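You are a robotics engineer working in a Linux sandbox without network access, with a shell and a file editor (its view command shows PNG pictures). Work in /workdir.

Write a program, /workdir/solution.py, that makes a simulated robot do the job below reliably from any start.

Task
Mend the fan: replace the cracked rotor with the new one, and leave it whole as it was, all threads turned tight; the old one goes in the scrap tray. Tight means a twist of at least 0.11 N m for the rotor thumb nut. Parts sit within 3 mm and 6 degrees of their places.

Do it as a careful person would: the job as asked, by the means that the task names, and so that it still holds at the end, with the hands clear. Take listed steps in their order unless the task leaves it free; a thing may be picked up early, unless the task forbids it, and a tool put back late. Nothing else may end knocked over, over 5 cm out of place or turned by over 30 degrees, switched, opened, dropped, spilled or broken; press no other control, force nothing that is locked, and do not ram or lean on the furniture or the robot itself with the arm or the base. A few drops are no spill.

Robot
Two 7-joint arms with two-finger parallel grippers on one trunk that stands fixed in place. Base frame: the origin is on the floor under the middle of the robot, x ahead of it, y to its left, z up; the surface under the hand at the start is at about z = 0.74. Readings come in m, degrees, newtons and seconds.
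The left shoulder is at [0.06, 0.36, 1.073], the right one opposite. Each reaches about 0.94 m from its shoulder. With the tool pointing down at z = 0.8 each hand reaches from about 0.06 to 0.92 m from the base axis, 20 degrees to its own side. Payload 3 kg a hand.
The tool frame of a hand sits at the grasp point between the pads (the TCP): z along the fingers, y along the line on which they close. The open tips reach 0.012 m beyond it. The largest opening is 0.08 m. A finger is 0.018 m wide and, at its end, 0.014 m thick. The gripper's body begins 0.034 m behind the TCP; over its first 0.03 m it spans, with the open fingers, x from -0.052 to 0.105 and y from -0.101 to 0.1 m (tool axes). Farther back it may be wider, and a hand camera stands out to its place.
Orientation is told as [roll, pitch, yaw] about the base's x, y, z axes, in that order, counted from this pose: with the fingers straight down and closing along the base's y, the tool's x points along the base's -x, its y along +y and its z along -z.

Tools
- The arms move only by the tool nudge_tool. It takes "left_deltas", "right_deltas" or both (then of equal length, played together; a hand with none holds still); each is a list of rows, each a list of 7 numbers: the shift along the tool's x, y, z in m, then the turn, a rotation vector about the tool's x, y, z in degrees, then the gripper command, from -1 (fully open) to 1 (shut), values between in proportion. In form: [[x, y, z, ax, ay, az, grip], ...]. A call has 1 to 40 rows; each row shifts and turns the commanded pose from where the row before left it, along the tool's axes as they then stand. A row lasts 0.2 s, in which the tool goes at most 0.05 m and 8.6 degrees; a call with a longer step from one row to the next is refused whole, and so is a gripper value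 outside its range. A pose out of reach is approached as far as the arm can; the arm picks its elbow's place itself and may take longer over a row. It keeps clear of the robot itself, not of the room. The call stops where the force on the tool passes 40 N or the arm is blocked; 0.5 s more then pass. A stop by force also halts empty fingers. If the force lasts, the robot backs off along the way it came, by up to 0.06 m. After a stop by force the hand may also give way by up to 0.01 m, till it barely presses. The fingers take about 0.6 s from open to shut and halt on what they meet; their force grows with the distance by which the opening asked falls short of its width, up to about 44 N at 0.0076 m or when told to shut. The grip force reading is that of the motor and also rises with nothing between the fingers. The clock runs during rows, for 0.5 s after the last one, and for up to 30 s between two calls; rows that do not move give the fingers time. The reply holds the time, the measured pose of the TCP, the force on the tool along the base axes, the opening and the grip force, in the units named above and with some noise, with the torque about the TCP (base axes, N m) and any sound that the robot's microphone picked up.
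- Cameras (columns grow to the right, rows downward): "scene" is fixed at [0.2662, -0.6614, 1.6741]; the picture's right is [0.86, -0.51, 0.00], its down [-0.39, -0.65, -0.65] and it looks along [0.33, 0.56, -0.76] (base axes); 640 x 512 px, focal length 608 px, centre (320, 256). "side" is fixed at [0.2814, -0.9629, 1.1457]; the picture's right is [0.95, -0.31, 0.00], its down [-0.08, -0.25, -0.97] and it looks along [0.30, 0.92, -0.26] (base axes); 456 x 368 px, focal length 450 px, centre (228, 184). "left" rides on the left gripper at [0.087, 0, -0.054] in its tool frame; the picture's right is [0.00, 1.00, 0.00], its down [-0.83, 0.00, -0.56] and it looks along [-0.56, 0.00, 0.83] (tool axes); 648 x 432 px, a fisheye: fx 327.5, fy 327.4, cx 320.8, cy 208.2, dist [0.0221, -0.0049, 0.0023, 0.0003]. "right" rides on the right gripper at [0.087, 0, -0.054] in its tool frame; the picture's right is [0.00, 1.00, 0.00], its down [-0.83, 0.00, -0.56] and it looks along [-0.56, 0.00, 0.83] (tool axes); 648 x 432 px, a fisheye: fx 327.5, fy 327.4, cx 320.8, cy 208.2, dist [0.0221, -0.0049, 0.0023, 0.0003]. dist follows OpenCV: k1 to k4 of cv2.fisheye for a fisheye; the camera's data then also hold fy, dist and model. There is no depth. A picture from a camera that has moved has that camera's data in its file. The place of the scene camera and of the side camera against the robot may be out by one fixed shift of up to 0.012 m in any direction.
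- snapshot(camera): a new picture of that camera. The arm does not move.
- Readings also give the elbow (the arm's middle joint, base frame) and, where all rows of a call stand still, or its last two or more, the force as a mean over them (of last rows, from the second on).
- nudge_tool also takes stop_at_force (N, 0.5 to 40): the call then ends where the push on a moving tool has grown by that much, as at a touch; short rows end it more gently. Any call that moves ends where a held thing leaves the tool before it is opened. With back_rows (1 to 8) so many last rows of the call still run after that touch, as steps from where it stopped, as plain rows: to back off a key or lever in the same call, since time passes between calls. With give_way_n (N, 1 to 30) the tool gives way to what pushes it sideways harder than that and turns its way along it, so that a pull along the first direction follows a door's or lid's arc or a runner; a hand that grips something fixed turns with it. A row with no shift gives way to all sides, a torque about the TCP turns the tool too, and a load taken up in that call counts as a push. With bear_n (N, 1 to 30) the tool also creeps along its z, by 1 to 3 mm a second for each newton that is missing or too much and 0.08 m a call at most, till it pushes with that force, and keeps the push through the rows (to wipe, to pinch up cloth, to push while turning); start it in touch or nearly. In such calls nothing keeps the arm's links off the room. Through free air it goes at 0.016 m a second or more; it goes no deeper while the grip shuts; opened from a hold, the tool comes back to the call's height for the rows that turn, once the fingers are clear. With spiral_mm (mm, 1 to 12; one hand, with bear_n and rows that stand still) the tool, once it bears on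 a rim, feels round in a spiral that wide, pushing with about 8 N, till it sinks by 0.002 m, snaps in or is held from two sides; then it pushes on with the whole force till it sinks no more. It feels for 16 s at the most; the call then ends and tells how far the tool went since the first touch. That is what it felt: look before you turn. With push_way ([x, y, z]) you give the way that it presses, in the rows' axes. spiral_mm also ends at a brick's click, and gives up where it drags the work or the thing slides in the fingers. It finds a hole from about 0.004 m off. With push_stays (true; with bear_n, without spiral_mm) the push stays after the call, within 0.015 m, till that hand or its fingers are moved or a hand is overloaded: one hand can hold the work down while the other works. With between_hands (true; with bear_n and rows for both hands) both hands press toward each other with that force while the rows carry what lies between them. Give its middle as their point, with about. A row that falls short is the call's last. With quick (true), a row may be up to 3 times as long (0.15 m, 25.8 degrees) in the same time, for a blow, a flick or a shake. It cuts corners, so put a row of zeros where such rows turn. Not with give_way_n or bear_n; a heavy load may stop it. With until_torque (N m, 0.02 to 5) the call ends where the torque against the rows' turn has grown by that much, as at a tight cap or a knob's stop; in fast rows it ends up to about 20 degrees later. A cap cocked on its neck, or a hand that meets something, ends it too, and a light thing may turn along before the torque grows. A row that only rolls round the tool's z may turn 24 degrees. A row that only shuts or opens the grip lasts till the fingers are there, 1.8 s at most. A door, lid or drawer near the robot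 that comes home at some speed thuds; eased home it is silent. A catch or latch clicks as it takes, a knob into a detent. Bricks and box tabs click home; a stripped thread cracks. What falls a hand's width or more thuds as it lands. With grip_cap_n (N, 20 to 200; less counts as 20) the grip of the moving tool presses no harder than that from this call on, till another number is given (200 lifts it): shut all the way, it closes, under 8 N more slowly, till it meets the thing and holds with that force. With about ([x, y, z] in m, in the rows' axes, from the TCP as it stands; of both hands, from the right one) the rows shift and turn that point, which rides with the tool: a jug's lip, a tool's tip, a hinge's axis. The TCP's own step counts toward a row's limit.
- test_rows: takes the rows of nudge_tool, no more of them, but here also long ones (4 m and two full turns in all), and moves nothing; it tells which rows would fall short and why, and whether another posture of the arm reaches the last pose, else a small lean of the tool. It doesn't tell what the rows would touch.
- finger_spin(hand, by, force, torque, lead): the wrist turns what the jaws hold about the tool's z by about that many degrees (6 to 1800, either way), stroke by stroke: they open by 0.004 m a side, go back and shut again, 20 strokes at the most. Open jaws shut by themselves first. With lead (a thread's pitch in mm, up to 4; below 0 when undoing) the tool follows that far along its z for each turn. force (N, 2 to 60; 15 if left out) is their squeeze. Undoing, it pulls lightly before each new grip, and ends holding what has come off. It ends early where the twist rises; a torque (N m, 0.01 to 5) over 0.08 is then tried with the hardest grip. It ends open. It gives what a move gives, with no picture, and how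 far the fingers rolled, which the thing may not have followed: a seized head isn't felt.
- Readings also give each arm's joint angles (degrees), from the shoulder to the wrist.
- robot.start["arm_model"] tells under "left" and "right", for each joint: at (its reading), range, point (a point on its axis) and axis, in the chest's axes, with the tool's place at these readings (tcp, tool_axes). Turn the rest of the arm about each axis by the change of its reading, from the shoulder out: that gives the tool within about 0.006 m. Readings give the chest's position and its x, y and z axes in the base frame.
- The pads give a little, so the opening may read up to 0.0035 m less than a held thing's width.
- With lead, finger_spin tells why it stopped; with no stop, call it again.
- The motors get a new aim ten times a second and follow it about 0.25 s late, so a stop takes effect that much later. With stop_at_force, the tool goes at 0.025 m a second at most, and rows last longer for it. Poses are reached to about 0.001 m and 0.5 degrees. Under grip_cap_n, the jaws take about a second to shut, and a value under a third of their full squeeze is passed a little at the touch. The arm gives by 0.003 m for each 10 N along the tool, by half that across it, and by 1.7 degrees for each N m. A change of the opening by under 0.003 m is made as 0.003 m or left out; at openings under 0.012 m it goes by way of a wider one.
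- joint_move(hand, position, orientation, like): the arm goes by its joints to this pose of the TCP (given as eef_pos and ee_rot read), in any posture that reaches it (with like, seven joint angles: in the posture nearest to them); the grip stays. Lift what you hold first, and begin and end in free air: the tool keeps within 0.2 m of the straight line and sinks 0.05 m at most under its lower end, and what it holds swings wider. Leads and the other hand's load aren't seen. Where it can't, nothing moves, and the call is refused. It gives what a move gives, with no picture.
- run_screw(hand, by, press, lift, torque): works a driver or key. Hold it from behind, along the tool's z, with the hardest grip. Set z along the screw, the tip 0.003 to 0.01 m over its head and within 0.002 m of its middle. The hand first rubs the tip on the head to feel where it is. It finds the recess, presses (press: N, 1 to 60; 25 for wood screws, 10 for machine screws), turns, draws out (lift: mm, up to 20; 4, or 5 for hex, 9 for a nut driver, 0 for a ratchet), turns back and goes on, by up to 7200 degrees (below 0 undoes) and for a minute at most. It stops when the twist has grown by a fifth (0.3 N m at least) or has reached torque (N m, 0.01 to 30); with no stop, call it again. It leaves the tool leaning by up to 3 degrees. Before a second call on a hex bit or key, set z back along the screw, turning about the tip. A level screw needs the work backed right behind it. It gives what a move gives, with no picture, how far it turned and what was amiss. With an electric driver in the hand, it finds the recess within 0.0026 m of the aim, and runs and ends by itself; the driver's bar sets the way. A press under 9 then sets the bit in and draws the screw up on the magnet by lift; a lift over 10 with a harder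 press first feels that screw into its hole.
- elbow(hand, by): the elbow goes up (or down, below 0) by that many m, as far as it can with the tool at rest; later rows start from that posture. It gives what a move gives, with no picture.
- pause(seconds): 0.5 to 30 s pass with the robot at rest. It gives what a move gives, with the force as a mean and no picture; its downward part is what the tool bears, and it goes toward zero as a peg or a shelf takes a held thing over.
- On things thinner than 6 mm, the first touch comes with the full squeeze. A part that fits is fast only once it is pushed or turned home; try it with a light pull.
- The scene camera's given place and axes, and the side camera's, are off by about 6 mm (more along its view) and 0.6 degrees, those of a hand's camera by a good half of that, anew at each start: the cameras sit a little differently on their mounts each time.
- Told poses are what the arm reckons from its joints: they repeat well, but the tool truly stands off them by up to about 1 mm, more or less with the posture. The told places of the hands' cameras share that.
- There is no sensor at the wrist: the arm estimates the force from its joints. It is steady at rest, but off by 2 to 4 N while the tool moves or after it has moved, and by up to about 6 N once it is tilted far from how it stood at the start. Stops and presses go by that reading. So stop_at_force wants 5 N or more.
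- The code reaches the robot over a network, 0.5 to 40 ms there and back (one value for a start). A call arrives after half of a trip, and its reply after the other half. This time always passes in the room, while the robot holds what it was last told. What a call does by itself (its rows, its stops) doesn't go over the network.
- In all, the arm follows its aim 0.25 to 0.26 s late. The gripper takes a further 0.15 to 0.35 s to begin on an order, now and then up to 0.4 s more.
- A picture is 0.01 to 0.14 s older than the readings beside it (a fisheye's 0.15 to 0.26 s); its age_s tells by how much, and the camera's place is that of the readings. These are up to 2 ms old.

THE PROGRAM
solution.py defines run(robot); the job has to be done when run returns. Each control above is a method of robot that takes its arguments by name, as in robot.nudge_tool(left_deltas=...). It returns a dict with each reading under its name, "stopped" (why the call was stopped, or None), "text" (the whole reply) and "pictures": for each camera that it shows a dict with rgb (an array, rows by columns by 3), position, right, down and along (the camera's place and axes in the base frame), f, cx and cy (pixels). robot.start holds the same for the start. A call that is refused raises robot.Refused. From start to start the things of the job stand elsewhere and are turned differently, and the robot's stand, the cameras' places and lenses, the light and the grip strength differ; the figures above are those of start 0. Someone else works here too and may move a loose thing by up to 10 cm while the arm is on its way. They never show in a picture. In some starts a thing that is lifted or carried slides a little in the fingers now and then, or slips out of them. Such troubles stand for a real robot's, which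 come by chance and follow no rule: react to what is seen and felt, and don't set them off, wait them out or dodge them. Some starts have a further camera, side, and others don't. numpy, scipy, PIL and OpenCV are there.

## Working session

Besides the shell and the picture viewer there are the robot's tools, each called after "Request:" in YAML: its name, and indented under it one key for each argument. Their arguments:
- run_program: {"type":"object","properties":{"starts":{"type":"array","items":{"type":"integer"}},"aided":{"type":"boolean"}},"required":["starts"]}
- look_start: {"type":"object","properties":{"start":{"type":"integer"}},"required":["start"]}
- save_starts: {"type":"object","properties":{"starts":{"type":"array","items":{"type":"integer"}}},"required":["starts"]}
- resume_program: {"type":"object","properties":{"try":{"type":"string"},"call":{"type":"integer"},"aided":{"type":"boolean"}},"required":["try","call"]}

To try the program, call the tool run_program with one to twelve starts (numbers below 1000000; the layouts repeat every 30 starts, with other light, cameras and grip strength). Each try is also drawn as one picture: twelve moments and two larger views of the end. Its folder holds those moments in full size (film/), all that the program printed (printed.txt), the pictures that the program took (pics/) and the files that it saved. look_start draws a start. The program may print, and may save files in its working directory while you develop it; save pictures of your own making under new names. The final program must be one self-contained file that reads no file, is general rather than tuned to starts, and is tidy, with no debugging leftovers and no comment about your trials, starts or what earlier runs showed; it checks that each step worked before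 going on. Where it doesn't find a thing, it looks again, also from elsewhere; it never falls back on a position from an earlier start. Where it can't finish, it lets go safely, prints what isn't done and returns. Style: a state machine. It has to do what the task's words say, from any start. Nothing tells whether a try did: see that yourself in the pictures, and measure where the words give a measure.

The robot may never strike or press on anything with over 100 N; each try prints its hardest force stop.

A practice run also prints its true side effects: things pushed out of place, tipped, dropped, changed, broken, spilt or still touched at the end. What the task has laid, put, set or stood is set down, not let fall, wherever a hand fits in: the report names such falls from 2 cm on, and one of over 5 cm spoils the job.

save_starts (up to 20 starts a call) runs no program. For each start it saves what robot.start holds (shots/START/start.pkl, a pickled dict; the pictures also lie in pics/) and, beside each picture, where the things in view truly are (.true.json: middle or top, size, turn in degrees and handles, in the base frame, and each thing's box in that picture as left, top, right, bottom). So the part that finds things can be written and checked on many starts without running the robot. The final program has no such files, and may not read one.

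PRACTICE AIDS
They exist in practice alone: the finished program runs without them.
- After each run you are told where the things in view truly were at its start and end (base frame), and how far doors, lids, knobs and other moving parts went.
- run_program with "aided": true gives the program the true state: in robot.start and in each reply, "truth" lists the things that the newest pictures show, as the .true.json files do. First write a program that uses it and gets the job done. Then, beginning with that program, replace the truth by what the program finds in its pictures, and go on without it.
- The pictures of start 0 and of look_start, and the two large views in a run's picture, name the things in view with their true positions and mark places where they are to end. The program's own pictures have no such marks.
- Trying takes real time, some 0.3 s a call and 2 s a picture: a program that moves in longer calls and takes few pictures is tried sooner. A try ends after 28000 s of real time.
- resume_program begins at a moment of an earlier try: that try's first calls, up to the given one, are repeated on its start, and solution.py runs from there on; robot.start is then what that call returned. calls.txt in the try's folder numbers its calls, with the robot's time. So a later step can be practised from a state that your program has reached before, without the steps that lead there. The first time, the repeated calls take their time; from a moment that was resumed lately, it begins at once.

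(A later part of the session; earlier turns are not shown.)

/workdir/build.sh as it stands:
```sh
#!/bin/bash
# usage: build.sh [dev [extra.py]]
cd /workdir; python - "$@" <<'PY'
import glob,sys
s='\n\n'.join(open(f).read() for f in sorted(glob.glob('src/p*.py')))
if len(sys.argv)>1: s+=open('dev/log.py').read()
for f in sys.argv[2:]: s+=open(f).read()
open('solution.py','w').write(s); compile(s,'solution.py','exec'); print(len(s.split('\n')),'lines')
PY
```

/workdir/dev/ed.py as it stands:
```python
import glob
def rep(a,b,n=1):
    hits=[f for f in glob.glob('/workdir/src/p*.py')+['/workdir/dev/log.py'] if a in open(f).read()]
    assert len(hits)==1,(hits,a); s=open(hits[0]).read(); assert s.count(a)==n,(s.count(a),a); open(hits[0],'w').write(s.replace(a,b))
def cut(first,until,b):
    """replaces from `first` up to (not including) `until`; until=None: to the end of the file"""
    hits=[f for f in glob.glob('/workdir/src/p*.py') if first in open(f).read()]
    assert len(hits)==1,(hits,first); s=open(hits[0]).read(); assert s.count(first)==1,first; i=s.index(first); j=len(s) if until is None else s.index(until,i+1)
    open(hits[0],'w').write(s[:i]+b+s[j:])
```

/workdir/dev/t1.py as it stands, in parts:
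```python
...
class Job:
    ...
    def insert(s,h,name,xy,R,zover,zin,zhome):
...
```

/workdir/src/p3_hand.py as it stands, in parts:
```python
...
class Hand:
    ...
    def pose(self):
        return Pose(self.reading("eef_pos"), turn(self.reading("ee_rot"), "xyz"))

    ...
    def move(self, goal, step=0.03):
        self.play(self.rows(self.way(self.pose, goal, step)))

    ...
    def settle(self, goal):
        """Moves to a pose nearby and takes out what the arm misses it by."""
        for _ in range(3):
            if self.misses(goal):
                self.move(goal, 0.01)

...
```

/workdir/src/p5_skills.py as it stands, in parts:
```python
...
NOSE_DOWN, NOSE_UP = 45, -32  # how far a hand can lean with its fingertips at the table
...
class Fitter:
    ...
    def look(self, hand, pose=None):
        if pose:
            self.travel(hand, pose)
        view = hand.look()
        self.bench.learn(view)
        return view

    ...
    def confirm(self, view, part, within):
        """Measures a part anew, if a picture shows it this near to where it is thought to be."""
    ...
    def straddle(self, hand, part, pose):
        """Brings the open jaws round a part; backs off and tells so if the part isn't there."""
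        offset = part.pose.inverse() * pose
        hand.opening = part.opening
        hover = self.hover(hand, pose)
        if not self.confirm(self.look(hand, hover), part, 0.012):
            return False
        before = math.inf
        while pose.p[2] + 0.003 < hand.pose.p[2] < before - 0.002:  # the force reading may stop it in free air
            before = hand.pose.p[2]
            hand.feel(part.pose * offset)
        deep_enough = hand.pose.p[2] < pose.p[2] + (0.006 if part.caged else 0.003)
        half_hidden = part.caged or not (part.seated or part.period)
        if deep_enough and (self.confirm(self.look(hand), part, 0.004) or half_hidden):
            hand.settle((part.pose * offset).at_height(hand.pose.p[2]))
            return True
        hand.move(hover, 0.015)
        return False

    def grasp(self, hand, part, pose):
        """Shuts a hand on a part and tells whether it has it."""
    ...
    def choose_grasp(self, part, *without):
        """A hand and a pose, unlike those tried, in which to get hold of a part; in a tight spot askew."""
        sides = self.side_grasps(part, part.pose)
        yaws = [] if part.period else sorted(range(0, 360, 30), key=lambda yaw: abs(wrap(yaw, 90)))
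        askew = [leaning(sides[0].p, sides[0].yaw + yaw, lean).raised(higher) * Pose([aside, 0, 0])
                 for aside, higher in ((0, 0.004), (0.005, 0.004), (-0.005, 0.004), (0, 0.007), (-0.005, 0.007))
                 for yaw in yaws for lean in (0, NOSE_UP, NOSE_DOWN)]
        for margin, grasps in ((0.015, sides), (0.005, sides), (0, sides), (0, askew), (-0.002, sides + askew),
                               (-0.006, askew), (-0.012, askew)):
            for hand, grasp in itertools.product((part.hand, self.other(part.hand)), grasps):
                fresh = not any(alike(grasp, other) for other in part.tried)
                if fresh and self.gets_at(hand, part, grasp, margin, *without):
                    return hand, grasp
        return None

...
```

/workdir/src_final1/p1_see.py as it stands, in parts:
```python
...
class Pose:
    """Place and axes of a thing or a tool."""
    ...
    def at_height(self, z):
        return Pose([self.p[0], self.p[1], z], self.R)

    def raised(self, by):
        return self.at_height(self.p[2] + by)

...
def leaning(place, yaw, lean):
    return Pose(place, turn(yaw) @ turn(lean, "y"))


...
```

Request:
run_program:
  starts: [58,148,0,1,2,3,5,11,13,16]
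  aided: true

```text
start 58: the program ran to its end; ended at 1120 s after 611 calls; force stops 0; side effects: none; picture: runs/041_start58/film.png
truly, at the start (base frame, m): new rotor middle [0.733, 0.352, 0.757], turned 145.0 degrees; fan guard middle [0.76, 0.0, 0.912], turned -90.0 degrees; rotor thumb nut middle [0.76, 0.0, 0.904], turned -90.0 degrees; guard clip middle [0.76, 0.118, 0.897], turned -90.0 degrees; guard clip middle [0.76, -0.118, 0.897], turned -90.0 degrees; cracked rotor middle [0.76, -0.007, 0.877], turned -90.0 degrees; tfan scrap top [0.734, -0.315, 0.744], turned -92.0 degrees; scrap tray middle [0.734, -0.315, 0.751], turned -92.0 degrees; table fan middle [0.76, 0.0, 0.823], turned -90.0 degrees
truly, at the end (base frame, m): new rotor middle [0.758, 0.002, 0.877], turned 147.0 degrees; fan guard middle [0.762, -0.001, 0.912], turned -93.0 degrees; rotor thumb nut middle [0.763, -0.001, 0.904], turned -115.0 degrees; guard clip middle [0.769, 0.117, 0.897], turned -95.0 degrees; guard clip middle [0.757, -0.119, 0.897], turned -91.0 degrees; cracked rotor middle [0.734, -0.321, 0.761], turned -89.0 degrees; tfan scrap top [0.734, -0.315, 0.744], turned -92.0 degrees; scrap tray middle [0.734, -0.315, 0.751], turned -92.0 degrees
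The fan is mended.
calls 611 pics 138 t 1120.0 cpu 64

start 148: the program ran to its end; ended at 1121 s after 594 calls; force stops 0; side effects: none; picture: runs/041_start148/film.png
truly, at the start (base frame, m): new rotor middle [0.733, 0.352, 0.757], turned 145.0 degrees; fan guard middle [0.76, 0.0, 0.912], turned -90.0 degrees; rotor thumb nut middle [0.76, 0.0, 0.904], turned -90.0 degrees; guard clip middle [0.76, 0.118, 0.897], turned -90.0 degrees; guard clip middle [0.76, -0.118, 0.897], turned -90.0 degrees; cracked rotor middle [0.76, -0.006, 0.877], turned -90.0 degrees; tfan scrap top [0.734, -0.315, 0.744], turned -92.0 degrees; scrap tray middle [0.734, -0.315, 0.751], turned -92.0 degrees
truly, at the end (base frame, m): new rotor middle [0.756, 0.004, 0.877], turned 147.0 degrees; fan guard middle [0.762, 0.001, 0.912], turned -94.0 degrees; rotor thumb nut middle [0.762, 0.001, 0.904], turned -94.0 degrees; guard clip middle [0.769, 0.118, 0.897], turned -94.0 degrees; guard clip middle [0.754, -0.117, 0.897], turned 87.0 degrees; cracked rotor middle [0.734, -0.323, 0.761], turned -90.0 degrees; tfan scrap top [0.734, -0.315, 0.744], turned -92.0 degrees; scrap tray middle [0.734, -0.315, 0.751], turned -92.0 degrees
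The fan is mended.
calls 594 pics 132 t 1120.7 cpu 68

start 0: the program ran to its end; ended at 532 s after 269 calls; force stops 0; side effects: none; picture: runs/041_start0/film.png
truly, at the start (base frame, m): new rotor middle [0.675, 0.338, 0.757], turned -151.0 degrees; fan guard middle [0.51, 0.05, 0.912], turned -90.0 degrees; rotor thumb nut middle [0.51, 0.05, 0.904], turned -90.0 degrees; guard clip middle [0.51, 0.168, 0.897], turned -90.0 degrees; guard clip middle [0.51, -0.068, 0.897], turned -90.0 degrees; cracked rotor middle [0.51, 0.043, 0.877], turned -90.0 degrees; tfan scrap top [0.465, -0.232, 0.744], turned -119.0 degrees; table fan middle [0.51, 0.05, 0.823], turned -90.0 degrees
truly, at the end (base frame, m): new rotor middle [0.675, 0.338, 0.757], turned -151.0 degrees; fan guard middle [0.513, 0.052, 0.912], turned -91.0 degrees; rotor thumb nut middle [0.513, 0.052, 0.904], turned -91.0 degrees; guard clip middle [0.424, 0.051, 0.75], turned -7.0 degrees; guard clip middle [0.599, -0.421, 0.75], turned -164.0 degrees; cracked rotor middle [0.513, 0.045, 0.877], turned -91.0 degrees; tfan scrap top [0.465, -0.232, 0.744], turned -119.0 degrees; scrap tray middle [0.465, -0.232, 0.751], turned -119.0 degrees; leaflet middle [0.798, -0.358, 0.873], turned -93.0 degrees
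UNDER left clip a 180 r 0.086 tilt 0
FAILED there is no way to get at the left clip
Not done: check the work.
calls 269 pics 49 t 531.6 cpu 154

start 1: the program ran to its end; ended at 594 s after 268 calls; force stops 0; side effects: none; picture: runs/041_start1/film.png
truly, at the start (base frame, m): new rotor middle [0.69, 0.392, 0.757], turned -14.0 degrees; fan guard middle [0.56, 0.05, 0.912], turned -90.0 degrees; rotor thumb nut middle [0.56, 0.05, 0.904], turned -90.0 degrees; guard clip middle [0.56, 0.168, 0.897], turned -90.0 degrees; guard clip middle [0.56, -0.068, 0.897], turned -90.0 degrees; cracked rotor middle [0.56, 0.043, 0.877], turned -90.0 degrees; tfan scrap top [0.578, -0.269, 0.744], turned -88.0 degrees; table fan middle [0.56, 0.05, 0.823], turned -90.0 degrees; scrap tray middle [0.578, -0.269, 0.751], turned -88.0 degrees
truly, at the end (base frame, m): new rotor middle [0.69, 0.392, 0.757], turned -14.0 degrees; fan guard middle [0.499, 0.56, 0.769], turned -90.0 degrees; rotor thumb nut middle [0.71, 0.229, 0.75], turned 102.0 degrees; guard clip middle [0.51, 0.319, 0.75], turned -89.0 degrees; guard clip middle [0.641, -0.48, 0.75], turned -111.0 degrees; cracked rotor middle [0.563, 0.045, 0.877], turned -91.0 degrees; tfan scrap top [0.578, -0.269, 0.744], turned -88.0 degrees; scrap tray middle [0.578, -0.269, 0.751], turned -88.0 degrees
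UNDER thumb nut a 177 r 0.089 tilt 0
READY fan moved 0.0016 turned -1.2
Not done: check the work.
calls 268 pics 56 t 594.2 cpu 57

start 2: the program ran to its end; ended at 544 s after 387 calls; force stops 0; side effects: none; picture: runs/041_start2/film.png
truly, at the start (base frame, m): new rotor middle [0.69, 0.205, 0.757], turned -117.0 degrees; fan guard middle [0.51, -0.05, 0.912], turned -90.0 degrees; rotor thumb nut middle [0.51, -0.05, 0.904], turned -90.0 degrees; guard clip middle [0.51, 0.068, 0.897], turned -90.0 degrees; guard clip middle [0.51, -0.168, 0.897], turned -90.0 degrees; cracked rotor middle [0.51, -0.057, 0.877], turned -90.0 degrees; tfan scrap top [0.451, -0.356, 0.744], turned -109.0 degrees; table fan middle [0.51, -0.05, 0.823], turned -90.0 degrees; scrap tray middle [0.451, -0.356, 0.751], turned -109.0 degrees
truly, at the end (base frame, m): new rotor middle [0.69, 0.205, 0.757], turned -117.0 degrees; fan guard middle [0.509, -0.051, 0.912], turned -90.0 degrees; rotor thumb nut middle [0.509, -0.05, 0.904], turned -90.0 degrees; guard clip middle [0.515, 0.191, 0.75], turned -35.0 degrees; guard clip middle [0.619, -0.511, 0.75], turned -165.0 degrees; cracked rotor middle [0.509, -0.057, 0.877], turned -90.0 degrees; tfan scrap top [0.451, -0.356, 0.744], turned -109.0 degrees; scrap tray middle [0.451, -0.356, 0.751], turned -109.0 degrees; leaflet middle [0.818, -0.452, 0.873], turned -88.0 degrees
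UNDER left clip a 32 r 0.086 tilt 90
READY fan moved 0.0019 turned 0.7
Not done: check the work.
calls 387 pics 73 t 544.3 cpu 77

start 3: the program ran to its end; ended at 572 s after 282 calls; force stops 0; side effects: none; picture: runs/041_start3/film.png
truly, at the start (base frame, m): new rotor middle [0.532, 0.313, 0.757], turned 136.0 degrees; fan guard middle [0.51, 0.05, 0.912], turned -90.0 degrees; rotor thumb nut middle [0.51, 0.05, 0.904], turned -90.0 degrees; guard clip middle [0.51, 0.168, 0.897], turned -90.0 degrees; guard clip middle [0.51, -0.068, 0.897], turned -90.0 degrees; cracked rotor middle [0.51, 0.043, 0.877], turned -90.0 degrees; tfan scrap top [0.414, -0.215, 0.744], turned -98.0 degrees; table fan middle [0.51, 0.05, 0.823], turned -90.0 degrees; scrap tray middle [0.414, -0.215, 0.751], turned -98.0 degrees
truly, at the end (base frame, m): new rotor middle [0.532, 0.313, 0.757], turned 136.0 degrees; fan guard middle [0.51, 0.071, 0.912], turned -83.0 degrees; rotor thumb nut middle [0.51, 0.072, 0.904], turned -83.0 degrees; guard clip middle [0.567, 0.135, 0.75], turned -115.0 degrees; guard clip middle [0.651, -0.189, 0.75], turned -165.0 degrees; cracked rotor middle [0.511, 0.065, 0.877], turned -83.0 degrees; tfan scrap top [0.414, -0.215, 0.744], turned -98.0 degrees; scrap tray middle [0.414, -0.215, 0.751], turned -98.0 degrees; leaflet middle [0.858, -0.296, 0.873], turned -89.0 degrees
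UNDER left clip a 54 r 0.087 tilt 0
FAILED there is no way to get at the left clip
Not done: check the work.
calls 282 pics 60 t 571.7 cpu 162

start 5: the program ran to its end; ended at 314 s after 185 calls; force stops 0; side effects: none; picture: runs/041_start5/film.png
truly, at the start (base frame, m): new rotor middle [0.562, 0.337, 0.757], turned -80.0 degrees; fan guard middle [0.56, 0.1, 0.912], turned -90.0 degrees; rotor thumb nut middle [0.56, 0.1, 0.904], turned -90.0 degrees; guard clip middle [0.56, 0.218, 0.897], turned -90.0 degrees; guard clip middle [0.56, -0.018, 0.897], turned -90.0 degrees; cracked rotor middle [0.56, 0.094, 0.877], turned -90.0 degrees; tfan scrap top [0.571, -0.228, 0.744], turned -127.0 degrees; table fan middle [0.56, 0.1, 0.823], turned -90.0 degrees; scrap tray middle [0.571, -0.228, 0.751], turned -127.0 degrees
truly, at the end (base frame, m): new rotor middle [0.562, 0.337, 0.757], turned -80.0 degrees; fan guard middle [0.56, 0.102, 0.912], turned -92.0 degrees; rotor thumb nut middle [0.56, 0.101, 0.904], turned -92.0 degrees; guard clip middle [0.563, 0.219, 0.897], turned -92.0 degrees; guard clip middle [0.49, -0.441, 0.75], turned -126.0 degrees; cracked rotor middle [0.56, 0.095, 0.877], turned -92.0 degrees; tfan scrap top [0.571, -0.228, 0.744], turned -127.0 degrees; scrap tray middle [0.571, -0.228, 0.751], turned -127.0 degrees; leaflet middle [0.852, -0.294, 0.873], turned -84.0 degrees
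UNDER right clip a 228 r 0.087 tilt 0
READY fan moved 0.0017 turned -1.9
Not done: check the work.
calls 185 pics 40 t 314.3 cpu 61

start 11: the program ran to its end; ended at 426 s after 204 calls; force stops 0; side effects: none; picture: runs/041_start11/film.png
truly, at the start (base frame, m): new rotor middle [0.653, 0.33, 0.757], turned -73.0 degrees; fan guard middle [0.56, 0.0, 0.912], turned -90.0 degrees; rotor thumb nut middle [0.56, 0.0, 0.904], turned -90.0 degrees; guard clip middle [0.56, 0.118, 0.897], turned -90.0 degrees; guard clip middle [0.56, -0.118, 0.897], turned -90.0 degrees; cracked rotor middle [0.56, -0.006, 0.877], turned -90.0 degrees; tfan scrap top [0.57, -0.32, 0.744], turned -111.0 degrees; scrap tray middle [0.57, -0.32, 0.751], turned -111.0 degrees; table fan middle [0.56, 0.0, 0.823], turned -90.0 degrees; leaflet middle [0.84, -0.272, 0.873], turned -93.0 degrees
truly, at the end (base frame, m): new rotor middle [0.653, 0.33, 0.757], turned -73.0 degrees; fan guard middle [0.562, -0.002, 0.912], turned -88.0 degrees; rotor thumb nut middle [0.561, -0.003, 0.904], turned -88.0 degrees; guard clip middle [0.557, 0.115, 0.897], turned -88.0 degrees; guard clip middle [0.476, -0.002, 0.75], turned 163.0 degrees; cracked rotor middle [0.562, -0.009, 0.877], turned -88.0 degrees; tfan scrap top [0.57, -0.32, 0.744], turned -111.0 degrees; scrap tray middle [0.57, -0.32, 0.751], turned -111.0 degrees
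UNDER right clip a 184 r 0.084 tilt 0
FAILED there is no way to get at the right clip
Not done: check the work.
calls 204 pics 41 t 425.6 cpu 152

start 13: the program ran to its end; ended at 321 s after 207 calls; force stops 0; side effects: none; picture: runs/041_start13/film.png
truly, at the start (base frame, m): new rotor middle [0.521, 0.344, 0.757], turned -177.0 degrees; fan guard middle [0.56, 0.0, 0.912], turned -90.0 degrees; rotor thumb nut middle [0.56, 0.0, 0.904], turned -90.0 degrees; guard clip middle [0.56, 0.118, 0.897], turned -90.0 degrees; guard clip middle [0.56, -0.118, 0.897], turned -90.0 degrees; cracked rotor middle [0.56, -0.006, 0.877], turned -90.0 degrees; tfan scrap top [0.525, -0.294, 0.744], turned -60.0 degrees; scrap tray middle [0.525, -0.294, 0.751], turned -60.0 degrees; table fan middle [0.56, 0.0, 0.823], turned -90.0 degrees
truly, at the end (base frame, m): new rotor middle [0.521, 0.344, 0.757], turned -177.0 degrees; fan guard middle [0.561, -0.001, 0.912], turned -90.0 degrees; rotor thumb nut middle [0.561, 0.0, 0.904], turned -90.0 degrees; guard clip middle [0.64, 0.511, 0.75], turned -91.0 degrees; guard clip middle [0.649, -0.47, 0.75], turned -149.0 degrees; cracked rotor middle [0.561, -0.007, 0.877], turned -90.0 degrees; tfan scrap top [0.525, -0.294, 0.744], turned -60.0 degrees; scrap tray middle [0.525, -0.294, 0.751], turned -60.0 degrees; leaflet middle [0.877, -0.398, 0.873], turned -93.0 degrees
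UNDER left clip a 115 r 0.086 tilt 0
READY fan moved 0.0019 turned -0.7
Not done: check the work.
calls 207 pics 44 t 320.6 cpu 43

start 16: the program ran to its end; ended at 508 s after 252 calls; force stops 0; side effects: none; picture: runs/041_start16/film.png
truly, at the start (base frame, m): new rotor middle [0.485, 0.269, 0.757], turned -11.0 degrees; fan guard middle [0.56, 0.0, 0.912], turned -90.0 degrees; rotor thumb nut middle [0.56, 0.0, 0.904], turned -90.0 degrees; guard clip middle [0.56, 0.118, 0.897], turned -90.0 degrees; guard clip middle [0.56, -0.118, 0.897], turned -90.0 degrees; cracked rotor middle [0.56, -0.006, 0.877], turned -90.0 degrees; tfan scrap top [0.467, -0.265, 0.744], turned -86.0 degrees; table fan middle [0.56, 0.0, 0.823], turned -90.0 degrees; scrap tray middle [0.467, -0.265, 0.751], turned -86.0 degrees
truly, at the end (base frame, m): new rotor middle [0.485, 0.269, 0.757], turned -11.0 degrees; fan guard middle [0.563, 0.002, 0.912], turned -90.0 degrees; rotor thumb nut middle [0.562, 0.001, 0.904], turned -90.0 degrees; guard clip middle [0.479, -0.02, 0.75], turned 13.0 degrees; guard clip middle [0.68, -0.25, 0.75], turned -179.0 degrees; cracked rotor middle [0.562, -0.006, 0.877], turned -90.0 degrees; tfan scrap top [0.467, -0.265, 0.744], turned -86.0 degrees; scrap tray middle [0.467, -0.265, 0.751], turned -86.0 degrees
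UNDER left clip a 195 r 0.085 tilt 0
FAILED there is no way to get at the left clip
Not done: check the work.
calls 252 pics 49 t 508.4 cpu 153
```

```bash
cd /workdir/runs; for s in 0 3 11 16; do echo "== $s"; sed -n '/make_ready .* clip/,$p' 041_start$s/log.txt | grep -E "choose_grasp .* clip ->|straddle ->|grasp -> |TROUBLE|^! .*(stopped|reach,)|^#.*confirm" | grep -v square | cut -c1-128 | head -14; done
```

```text
== 0
#   choose_grasp left clip -> [left (0.4237 0.0515 0.7597 y-20.4 t32.0)]   pic34
! 169 left hand out of reach, approached as far as the arm can: row 1
#      confirm left clip -> True (0.4233 0.0528 0.7400 y0.0 t0.0) err -0.7 1.8 0.0 sup 0.87 pic35
! 173 stopped in row 26 (left hand): the force on the tool changed by as much as was asked; the commanded pose now lies on the r
! 174 stopped in row 2 (left hand): the force on the tool changed by as much as was asked; the commanded pose now lies on the ro
#     straddle -> False  sup 0.87 pic35
#    grasp -> False  sup 0.87 pic35
! 177 left hand out of reach, approached as far as the arm can: row 1
#   choose_grasp left clip -> [left (0.4235 0.0514 0.7597 y16.6 t32.0)]   pic37
! 190 left hand out of reach, approached as far as the arm can: row 1
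#      confirm left clip -> True (0.4235 0.0510 0.7400 y0.2 t0.0) err -0.5 0.0 0.0 sup 0.87 pic38
! 194 stopped in row 26 (left hand): the force on the tool changed by as much as was asked; the commanded pose now lies on the r
! 195 stopped in row 2 (left hand): the force on the tool changed by as much as was asked; the commanded pose now lies on the ro
#     straddle -> False  sup 0.87 pic38
== 3
#   choose_grasp left clip -> [left (0.5601 0.1165 0.7623 y-106.3 t32.0)]   pic36
#      confirm left clip -> True (0.5614 0.1214 0.7400 y-0.3 t0.0) err 0.4 0.4 0.0 sup 0.48 pic37
! 174 stopped in row 19 (left hand): the force on the tool changed by as much as was asked; the commanded pose now lies on the r
! 175 stopped in row 6 (left hand): the force on the tool changed by as much as was asked; the commanded pose now lies on the ro
! 176 stopped in row 2 (left hand): the force on the tool changed by as much as was asked; the commanded pose now lies on the ro
#     straddle -> False  sup 0.48 pic37
#    grasp -> False  sup 0.48 pic37
#   choose_grasp left clip -> [left (0.5678 0.1347 0.7557 y-125.2 t32.0)]   pic40
#      confirm left clip -> True (0.5679 0.1358 0.7400 y-0.2 t0.0) err 0.9 0.8 0.0 sup 0.60 pic41
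! 194 stopped in row 28 (left hand): the force on the tool changed by as much as was asked; the commanded pose now lies on the r
! 195 stopped in row 3 (left hand): the force on the tool changed by as much as was asked; the commanded pose now lies on the ro
#     straddle -> False  sup 0.60 pic41
#    grasp -> False  sup 0.60 pic41
#   choose_grasp left clip -> [left (0.5673 0.1348 0.7597 y-161.5 t32.0)]   pic44
== 11
#   choose_grasp right clip -> [right (0.4759 -0.0025 0.7597 y-16.2 t32.0)]   pic26
#      confirm right clip -> True (0.4742 -0.0020 0.7400 y0.0 t0.0) err -1.8 -0.0 0.0 sup 0.87 pic27
! 122 stopped in row 22 (right hand): the force on the tool changed by as much as was asked; the commanded pose now lies on the 
! 123 stopped in row 3 (right hand): the force on the tool changed by as much as was asked; the commanded pose now lies on the r
#     straddle -> False  sup 0.87 pic27
#    grasp -> False  sup 0.87 pic27
#   choose_grasp right clip -> [right (0.4756 -0.0026 0.7597 y18.7 t32.0)]   pic29
#      confirm right clip -> True (0.4747 -0.0034 0.7400 y0.1 t0.0) err -1.3 -1.4 0.0 sup 0.92 pic30
! 138 stopped in row 24 (right hand): the force on the tool changed by as much as was asked; the commanded pose now lies on the 
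! 139 stopped in row 2 (right hand): the force on the tool changed by as much as was asked; the commanded pose now lies on the r
#     straddle -> False  sup 0.92 pic30
#    grasp -> False  sup 0.92 pic30
#   choose_grasp right clip -> [right (0.4758 -0.0029 0.7597 y-159.5 t45.0)]   pic32
#      confirm right clip -> True (0.4750 -0.0035 0.7400 y0.0 t0.0) err -1.0 -1.5 0.0 sup 1.00 pic33
== 16
#   choose_grasp left clip -> [left (0.4783 -0.0204 0.7597 y9.2 t32.0)]   pic34
#      confirm left clip -> True (0.4772 -0.0208 0.7400 y0.0 t0.0) err -1.8 -0.8 0.0 sup 0.92 pic35
! 175 stopped in row 25 (left hand): the force on the tool changed by as much as was asked; the commanded pose now lies on the r
! 176 stopped in row 3 (left hand): the force on the tool changed by as much as was asked; the commanded pose now lies on the ro
#     straddle -> False  sup 0.92 pic35
#    grasp -> False  sup 0.92 pic35
#   choose_grasp left clip -> [left (0.4782 -0.0207 0.7597 y-148.1 t45.0)]   pic37
#      confirm left clip -> True (0.4778 -0.0208 0.7400 y0.0 t0.0) err -1.2 -0.8 0.0 sup 1.00 pic38
! 190 stopped in row 25 (left hand): the force on the tool changed by as much as was asked; the commanded pose now lies on the r
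! 191 stopped in row 3 (left hand): the force on the tool changed by as much as was asked; the commanded pose now lies on the ro
#     straddle -> False  sup 1.00 pic38
#    grasp -> False  sup 1.00 pic38
#   choose_grasp left clip -> [left (0.4782 -0.0206 0.7597 y-17.4 t32.0)]   pic40
#      confirm left clip -> True (0.4769 -0.0197 0.7400 y-0.0 t0.0) err -2.1 0.3 0.0 sup 0.88 pic41
```

```bash
cd /workdir/runs && p(){ grep -A1 -E "^> ($2) nudge" 041_start$1/log.txt | grep "^>   t" | cut -c1-110; }; p 0 "173|174|194|195"; p 11 "122|123|138|139"; p 16 "175|176|190|191"; p 3 "174|176|194|195"; for s in 1 2 5 13; do echo "== $s"; sed -n '/make_ready /,$p' 041_start$s/log.txt | grep -E "choose_grasp .* ->|pick_up ->" | cut -c1-90 | head -5; done
```

```text
>   t 263.7 l [0.4139, 0.0566, 0.7665] [0.0, -31.9, -20.5] F [0.7, -0.7, 1.7] Mz 0.13 w 0.0393 j7 38.7
>   t 264.7 l [0.4147, 0.0566, 0.7661] [0.0, -32.0, -20.0] F [1.7, -1.7, 1.9] Mz 0.09 w 0.0393 j7 39.0
>   t 314.4 l [0.4148, 0.0488, 0.7658] [0.1, -32.6, 16.6] F [-3.8, -1.6, -0.9] Mz 0.02 w 0.0393 j7 95.5
>   t 315.4 l [0.415, 0.0491, 0.7652] [0.0, -32.3, 16.9] F [-2.9, -1.0, 0.1] Mz 0.06 w 0.0393 j7 95.4
>   t 191.4 r [0.4571, 0.0022, 0.7739] [0.1, -32.1, -16.0] F [-2.0, 0.8, -4.3] Mz -0.05 w 0.0389 j7 99.2
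>   t 192.5 r [0.4591, 0.0021, 0.7719] [0.0, -32.2, -15.9] F [-2.1, 1.9, -5.6] Mz -0.03 w 0.0389 j7 99.1
>   t 232.7 r [0.4629, -0.0063, 0.7673] [-0.1, -32.2, 18.9] F [0.3, -0.8, -4.2] Mz 0.0 w 0.0389 j7 61.7
>   t 233.6 r [0.4632, -0.0056, 0.7674] [-0.2, -32.2, 18.9] F [-0.3, 1.0, -5.0] Mz -0.21 w 0.0389 j7 61.5
>   t 274.6 l [0.4681, -0.0233, 0.7658] [0.0, -32.2, 9.3] F [-1.3, 0.4, -1.2] Mz 0.03 w 0.0394 j7 99.5
>   t 275.7 l [0.4697, -0.0225, 0.7643] [0.0, -32.5, 9.3] F [-4.0, -1.2, -1.7] Mz 0.01 w 0.0394 j7 99.7
>   t 316.8 l [0.4358, -0.0484, 0.7842] [0.5, 45.7, -147.7] F [-3.3, -2.3, 0.7] Mz 0.14 w 0.0394 j7 -43.6
>   t 317.9 l [0.4365, -0.0477, 0.7839] [0.6, 46.0, -147.8] F [-3.3, -2.6, 1.6] Mz -0.18 w 0.0394 j7 -43.3
>   t 273.0 l [0.5658, 0.1387, 0.7792] [0.0, -31.9, -106.6] F [-0.4, 0.3, -0.6] Mz 0.12 w 0.0389 j7 -134.2
>   t 275.7 l [0.5646, 0.13, 0.7722] [-0.5, -32.4, -105.9] F [1.0, 3.0, -0.3] Mz 0.02 w 0.0389 j7 -133.7
>   t 312.7 l [0.5716, 0.1417, 0.7605] [-0.1, -32.2, -125.0] F [0.6, 0.4, -1.0] Mz -0.08 w 0.0389 j7 -142.7
>   t 313.9 l [0.5715, 0.1412, 0.7595] [-0.1, -32.1, -124.9] F [1.5, 1.1, -1.2] Mz -0.03 w 0.0389 j7 -142.6
== 1
#   choose_grasp thumb nut -> [left (0.4735 0.0573 0.7597 y-0.1 t32.0)]   pic48
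#   pick_up -> True  sup 0.92 pic51
== 2
#   choose_grasp left clip -> [left (0.5778 -0.0020 0.7595 y-122.1 t32.0)]   pic36
#   pick_up -> False  sup 0.57 pic37
#   choose_grasp left clip -> [left (0.5777 -0.0021 0.7595 y-150.6 t32.0)]   pic40
#   pick_up -> False  sup 0.77 pic41
#   choose_grasp left clip -> [left (0.5830 0.0069 0.7568 y-120.0 t32.0)]   pic44
== 5
#   choose_grasp right clip -> [right (0.5036 0.0332 0.7597 y66.6 t32.0)]   pic28
#   pick_up -> False  sup 0.88 pic29
#   choose_grasp right clip -> [right (0.5036 0.0333 0.7597 y16.3 t32.0)]   pic32
#   pick_up -> True  sup 0.92 pic35
== 13
#   choose_grasp left clip -> [left (0.5214 0.0784 0.7597 y-61.3 t32.0)]   pic36
#   pick_up -> True  sup 0.80 pic39
```

```bash
cd /workdir && python - <<'E'
import sys; sys.path.insert(0,'/workdir/dev')
from ed import *
cut('''        deep_enough = hand.pose.p[2]''','''        hand.move(hover, 0.015)
        return False

    def grasp''','''        short = hand.pose.p[2] - pose.p[2]
        half_hidden = part.caged or not (part.seated or part.period)
        if short < (0.008 if half_hidden else 0.003) and (self.confirm(self.look(hand), part, 0.004) or half_hidden):
            if short < 0.003:
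                hand.settle((part.pose * offset).at_height(hand.pose.p[2]))
            return True
''')
rep('''        for margin, grasps in ((0.015, sides), (0.005, sides), (0, sides), (0, askew), (-0.002, sides + askew),
                               (-0.006, askew), (-0.012, askew)):''','''        for margin, grasps in ((0.015, sides), (0.005, sides), (0, sides), (0, askew),
                               (-0.002, sides + askew), (-0.006, sides + askew), (-0.012, sides + askew)):''')
rep('''((0, 0.004), (0.005, 0.004), (-0.005, 0.004), (0, 0.007), (-0.005, 0.007))''','''((0, 0), (-0.005, 0), (0.005, 0.004), (-0.005, 0.004), (0, 0.007), (-0.005, 0.007))''')
E
grep -n -A8 "def choose_grasp" src/p5_skills.py; awk 'length>120{print FILENAME": "FNR": "length}' src/*.py
```

```text
341:    def choose_grasp(self, part, *without):
342-        """A hand and a pose, unlike those tried, in which to get hold of a part; in a tight spot askew."""
343-        sides = self.side_grasps(part, part.pose)
344-        yaws = [] if part.period else sorted(range(0, 360, 30), key=lambda yaw: abs(wrap(yaw, 90)))
345-        askew = [leaning(sides[0].p, sides[0].yaw + yaw, lean).raised(higher) * Pose([aside, 0, 0])
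346-                 for aside, higher in ((0, 0), (-0.005, 0), (0.005, 0.004), (-0.005, 0.004), (0, 0.007), (-0.005, 0.007))
347-                 for yaw in yaws for lean in (0, NOSE_UP, NOSE_DOWN)]
348-        for margin, grasps in ((0.015, sides), (0.005, sides), (0, sides), (0, askew),
349-                               (-0.002, sides + askew), (-0.006, sides + askew), (-0.012, sides + askew)):
src/p5_skills.py: 346: 121
```

```bash
cd /workdir && python - <<'E'
import sys; sys.path.insert(0,'/workdir/dev')
from ed import *
rep('''        askew = [leaning(sides[0].p, sides[0].yaw + yaw, lean).raised(higher) * Pose([aside, 0, 0])
                 for aside, higher in ((0, 0), (-0.005, 0), (0.005, 0.004), (-0.005, 0.004), (0, 0.007), (-0.005, 0.007))
                 for yaw in yaws for lean in (0, NOSE_UP, NOSE_DOWN)]
''','''        shifts = ((0, 0.004 * part.caged), (0.005, 0.004), (-0.005, 0.004), (0, 0.007), (-0.005, 0.007))
        askew = [leaning(sides[0].p, sides[0].yaw + yaw, lean).raised(higher) * Pose([aside, 0, 0])
                 for aside, higher in shifts for yaw in yaws for lean in (0, NOSE_UP, NOSE_DOWN)]
''')
E
./build.sh dev dev/under.py
```

```text
1845 lines
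```

Request:
run_program:
  starts: [0,3,11,16,2,5]
  aided: true

```text
start 0: the program ran to its end; ended at 331 s after 254 calls; force stops 0; side effects: none; picture: runs/042_start0/film.png
truly, at the start (base frame, m): new rotor middle [0.675, 0.338, 0.757], turned -151.0 degrees; fan guard middle [0.51, 0.05, 0.912], turned -90.0 degrees; rotor thumb nut middle [0.51, 0.05, 0.904], turned -90.0 degrees; guard clip middle [0.51, 0.168, 0.897], turned -90.0 degrees; guard clip middle [0.51, -0.068, 0.897], turned -90.0 degrees; cracked rotor middle [0.51, 0.043, 0.877], turned -90.0 degrees; tfan scrap top [0.465, -0.232, 0.744], turned -119.0 degrees; table fan middle [0.51, 0.05, 0.823], turned -90.0 degrees
truly, at the end (base frame, m): new rotor middle [0.675, 0.338, 0.757], turned -151.0 degrees; fan guard middle [0.496, 0.053, 0.912], turned -91.0 degrees; rotor thumb nut middle [0.495, 0.053, 0.904], turned -91.0 degrees; guard clip middle [0.521, 0.339, 0.75], turned 48.0 degrees; guard clip middle [0.599, -0.42, 0.75], turned -164.0 degrees; cracked rotor middle [0.496, 0.046, 0.877], turned -91.0 degrees; tfan scrap top [0.465, -0.232, 0.744], turned -119.0 degrees; scrap tray middle [0.465, -0.232, 0.751], turned -119.0 degrees; leaflet middle [0.798, -0.358, 0.873], turned -93.0 degrees
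UNDER left clip a 180 r 0.087 tilt 0
READY fan moved 0.0133 turned -0.3
Not done: check the work.
calls 254 pics 43 t 330.8 cpu 43

start 3: the program ran to its end; ended at 377 s after 236 calls; force stops 0; side effects: none; picture: runs/042_start3/film.png
truly, at the start (base frame, m): new rotor middle [0.532, 0.313, 0.757], turned 136.0 degrees; fan guard middle [0.51, 0.05, 0.912], turned -90.0 degrees; rotor thumb nut middle [0.51, 0.05, 0.904], turned -90.0 degrees; guard clip middle [0.51, 0.168, 0.897], turned -90.0 degrees; guard clip middle [0.51, -0.068, 0.897], turned -90.0 degrees; cracked rotor middle [0.51, 0.043, 0.877], turned -90.0 degrees; tfan scrap top [0.414, -0.215, 0.744], turned -98.0 degrees; table fan middle [0.51, 0.05, 0.823], turned -90.0 degrees; scrap tray middle [0.414, -0.215, 0.751], turned -98.0 degrees
truly, at the end (base frame, m): new rotor middle [0.532, 0.313, 0.757], turned 136.0 degrees; fan guard middle [0.518, 0.065, 0.912], turned -92.0 degrees; rotor thumb nut middle [0.519, 0.065, 0.904], turned -92.0 degrees; guard clip middle [0.7, 0.251, 0.75], turned -104.0 degrees; guard clip middle [0.574, -0.183, 0.75], turned -109.0 degrees; cracked rotor middle [0.518, 0.058, 0.877], turned -92.0 degrees; tfan scrap top [0.414, -0.215, 0.744], turned -98.0 degrees; scrap tray middle [0.414, -0.215, 0.751], turned -98.0 degrees; leaflet middle [0.858, -0.296, 0.873], turned -89.0 degrees
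Trouble trying to pull the clips off: the right hand has lost its hold.
UNDER left clip a 54 r 0.086 tilt 0
READY fan moved 0.0160 turned -2.6
Not done: check the work.
calls 236 pics 51 t 377.3 cpu 63

start 11: the program ran to its end; ended at 248 s after 155 calls; force stops 0; side effects: none; picture: runs/042_start11/film.png
truly, at the start (base frame, m): new rotor middle [0.653, 0.33, 0.757], turned -73.0 degrees; fan guard middle [0.56, 0.0, 0.912], turned -90.0 degrees; rotor thumb nut middle [0.56, 0.0, 0.904], turned -90.0 degrees; guard clip middle [0.56, 0.118, 0.897], turned -90.0 degrees; guard clip middle [0.56, -0.118, 0.897], turned -90.0 degrees; cracked rotor middle [0.56, -0.006, 0.877], turned -90.0 degrees; tfan scrap top [0.57, -0.32, 0.744], turned -111.0 degrees; scrap tray middle [0.57, -0.32, 0.751], turned -111.0 degrees; table fan middle [0.56, 0.0, 0.823], turned -90.0 degrees; leaflet middle [0.84, -0.272, 0.873], turned -93.0 degrees
truly, at the end (base frame, m): new rotor middle [0.653, 0.33, 0.757], turned -73.0 degrees; fan guard middle [0.561, 0.0, 0.912], turned -90.0 degrees; rotor thumb nut middle [0.561, 0.0, 0.904], turned -90.0 degrees; guard clip middle [0.561, 0.118, 0.897], turned -90.0 degrees; guard clip middle [0.493, -0.52, 0.75], turned -137.0 degrees; cracked rotor middle [0.561, -0.006, 0.877], turned -90.0 degrees; tfan scrap top [0.57, -0.32, 0.744], turned -111.0 degrees; scrap tray middle [0.57, -0.32, 0.751], turned -111.0 degrees
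UNDER right clip a 184 r 0.086 tilt 0
READY fan moved 0.0012 turned 0.2
Not done: check the work.
calls 155 pics 34 t 248.5 cpu 39

start 16: the program ran to its end; ended at 335 s after 212 calls; force stops 0; side effects: none; picture: runs/042_start16/film.png
truly, at the start (base frame, m): new rotor middle [0.485, 0.269, 0.757], turned -11.0 degrees; fan guard middle [0.56, 0.0, 0.912], turned -90.0 degrees; rotor thumb nut middle [0.56, 0.0, 0.904], turned -90.0 degrees; guard clip middle [0.56, 0.118, 0.897], turned -90.0 degrees; guard clip middle [0.56, -0.118, 0.897], turned -90.0 degrees; cracked rotor middle [0.56, -0.006, 0.877], turned -90.0 degrees; tfan scrap top [0.467, -0.265, 0.744], turned -86.0 degrees; table fan middle [0.56, 0.0, 0.823], turned -90.0 degrees; scrap tray middle [0.467, -0.265, 0.751], turned -86.0 degrees
truly, at the end (base frame, m): new rotor middle [0.485, 0.269, 0.757], turned -11.0 degrees; fan guard middle [0.568, -0.002, 0.912], turned -88.0 degrees; rotor thumb nut middle [0.567, -0.001, 0.904], turned -88.0 degrees; guard clip middle [0.501, 0.511, 0.75], turned 20.0 degrees; guard clip middle [0.67, -0.25, 0.75], turned -165.0 degrees; cracked rotor middle [0.568, -0.008, 0.877], turned -88.0 degrees; tfan scrap top [0.467, -0.265, 0.744], turned -86.0 degrees; scrap tray middle [0.467, -0.265, 0.751], turned -86.0 degrees
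UNDER left clip a 195 r 0.085 tilt 0
READY fan moved 0.0079 turned 2.0
Not done: check the work.
calls 212 pics 42 t 334.7 cpu 42

start 2: the program ran to its end; ended at 314 s after 213 calls; force stops 0; side effects: none; picture: runs/042_start2/film.png
truly, at the start (base frame, m): new rotor middle [0.69, 0.205, 0.757], turned -117.0 degrees; fan guard middle [0.51, -0.05, 0.912], turned -90.0 degrees; rotor thumb nut middle [0.51, -0.05, 0.904], turned -90.0 degrees; guard clip middle [0.51, 0.068, 0.897], turned -90.0 degrees; guard clip middle [0.51, -0.168, 0.897], turned -90.0 degrees; cracked rotor middle [0.51, -0.057, 0.877], turned -90.0 degrees; tfan scrap top [0.451, -0.356, 0.744], turned -109.0 degrees; table fan middle [0.51, -0.05, 0.823], turned -90.0 degrees; scrap tray middle [0.451, -0.356, 0.751], turned -109.0 degrees
truly, at the end (base frame, m): new rotor middle [0.69, 0.205, 0.757], turned -117.0 degrees; fan guard middle [0.521, -0.043, 0.912], turned -92.0 degrees; rotor thumb nut middle [0.522, -0.043, 0.904], turned -92.0 degrees; guard clip middle [0.505, 0.192, 0.75], turned -54.0 degrees; guard clip middle [0.621, -0.51, 0.75], turned -165.0 degrees; cracked rotor middle [0.521, -0.049, 0.877], turned -92.0 degrees; tfan scrap top [0.451, -0.356, 0.744], turned -109.0 degrees; scrap tray middle [0.451, -0.356, 0.751], turned -109.0 degrees; leaflet middle [0.818, -0.452, 0.873], turned -88.0 degrees
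UNDER left clip a 32 r 0.086 tilt 0
READY fan moved 0.0129 turned -1.8
Not done: check the work.
calls 213 pics 45 t 313.7 cpu 42

start 5: the program ran to its end; ended at 252 s after 165 calls; force stops 0; side effects: none; picture: runs/042_start5/film.png
truly, at the start (base frame, m): new rotor middle [0.562, 0.337, 0.757], turned -80.0 degrees; fan guard middle [0.56, 0.1, 0.912], turned -90.0 degrees; rotor thumb nut middle [0.56, 0.1, 0.904], turned -90.0 degrees; guard clip middle [0.56, 0.218, 0.897], turned -90.0 degrees; guard clip middle [0.56, -0.018, 0.897], turned -90.0 degrees; cracked rotor middle [0.56, 0.094, 0.877], turned -90.0 degrees; tfan scrap top [0.571, -0.228, 0.744], turned -127.0 degrees; table fan middle [0.56, 0.1, 0.823], turned -90.0 degrees; scrap tray middle [0.571, -0.228, 0.751], turned -127.0 degrees
truly, at the end (base frame, m): new rotor middle [0.562, 0.337, 0.757], turned -80.0 degrees; fan guard middle [0.56, 0.1, 0.912], turned -91.0 degrees; rotor thumb nut middle [0.56, 0.1, 0.904], turned -91.0 degrees; guard clip middle [0.561, 0.218, 0.897], turned -91.0 degrees; guard clip middle [0.656, -0.461, 0.75], turned -159.0 degrees; cracked rotor middle [0.56, 0.094, 0.877], turned -91.0 degrees; tfan scrap top [0.571, -0.228, 0.744], turned -127.0 degrees; scrap tray middle [0.571, -0.228, 0.751], turned -127.0 degrees; leaflet middle [0.852, -0.294, 0.873], turned -84.0 degrees
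UNDER right clip a 228 r 0.087 tilt 0
READY fan moved 0.0007 turned -0.5
Not done: check the work.
calls 165 pics 36 t 252.0 cpu 41
```

```bash
cd /workdir && rm -rf src_final2 && cp -r src src_final2 && cat dev/drop_a.py && ./build.sh dev dev/drop.py dev/drop_a.py
```

```text
_SALT='a'; _MOST=5; _CALM=0
def _chance(kind,near,z,name):
    return {'clip':0.012,'nut':0.09 if near<0.12 else 0.012,'guard':0.04 if 0.01<near<0.22 else 0.004,'rotor':0.04 if 0.01<near<0.2 else 0.004}[kind]
1846 lines
```

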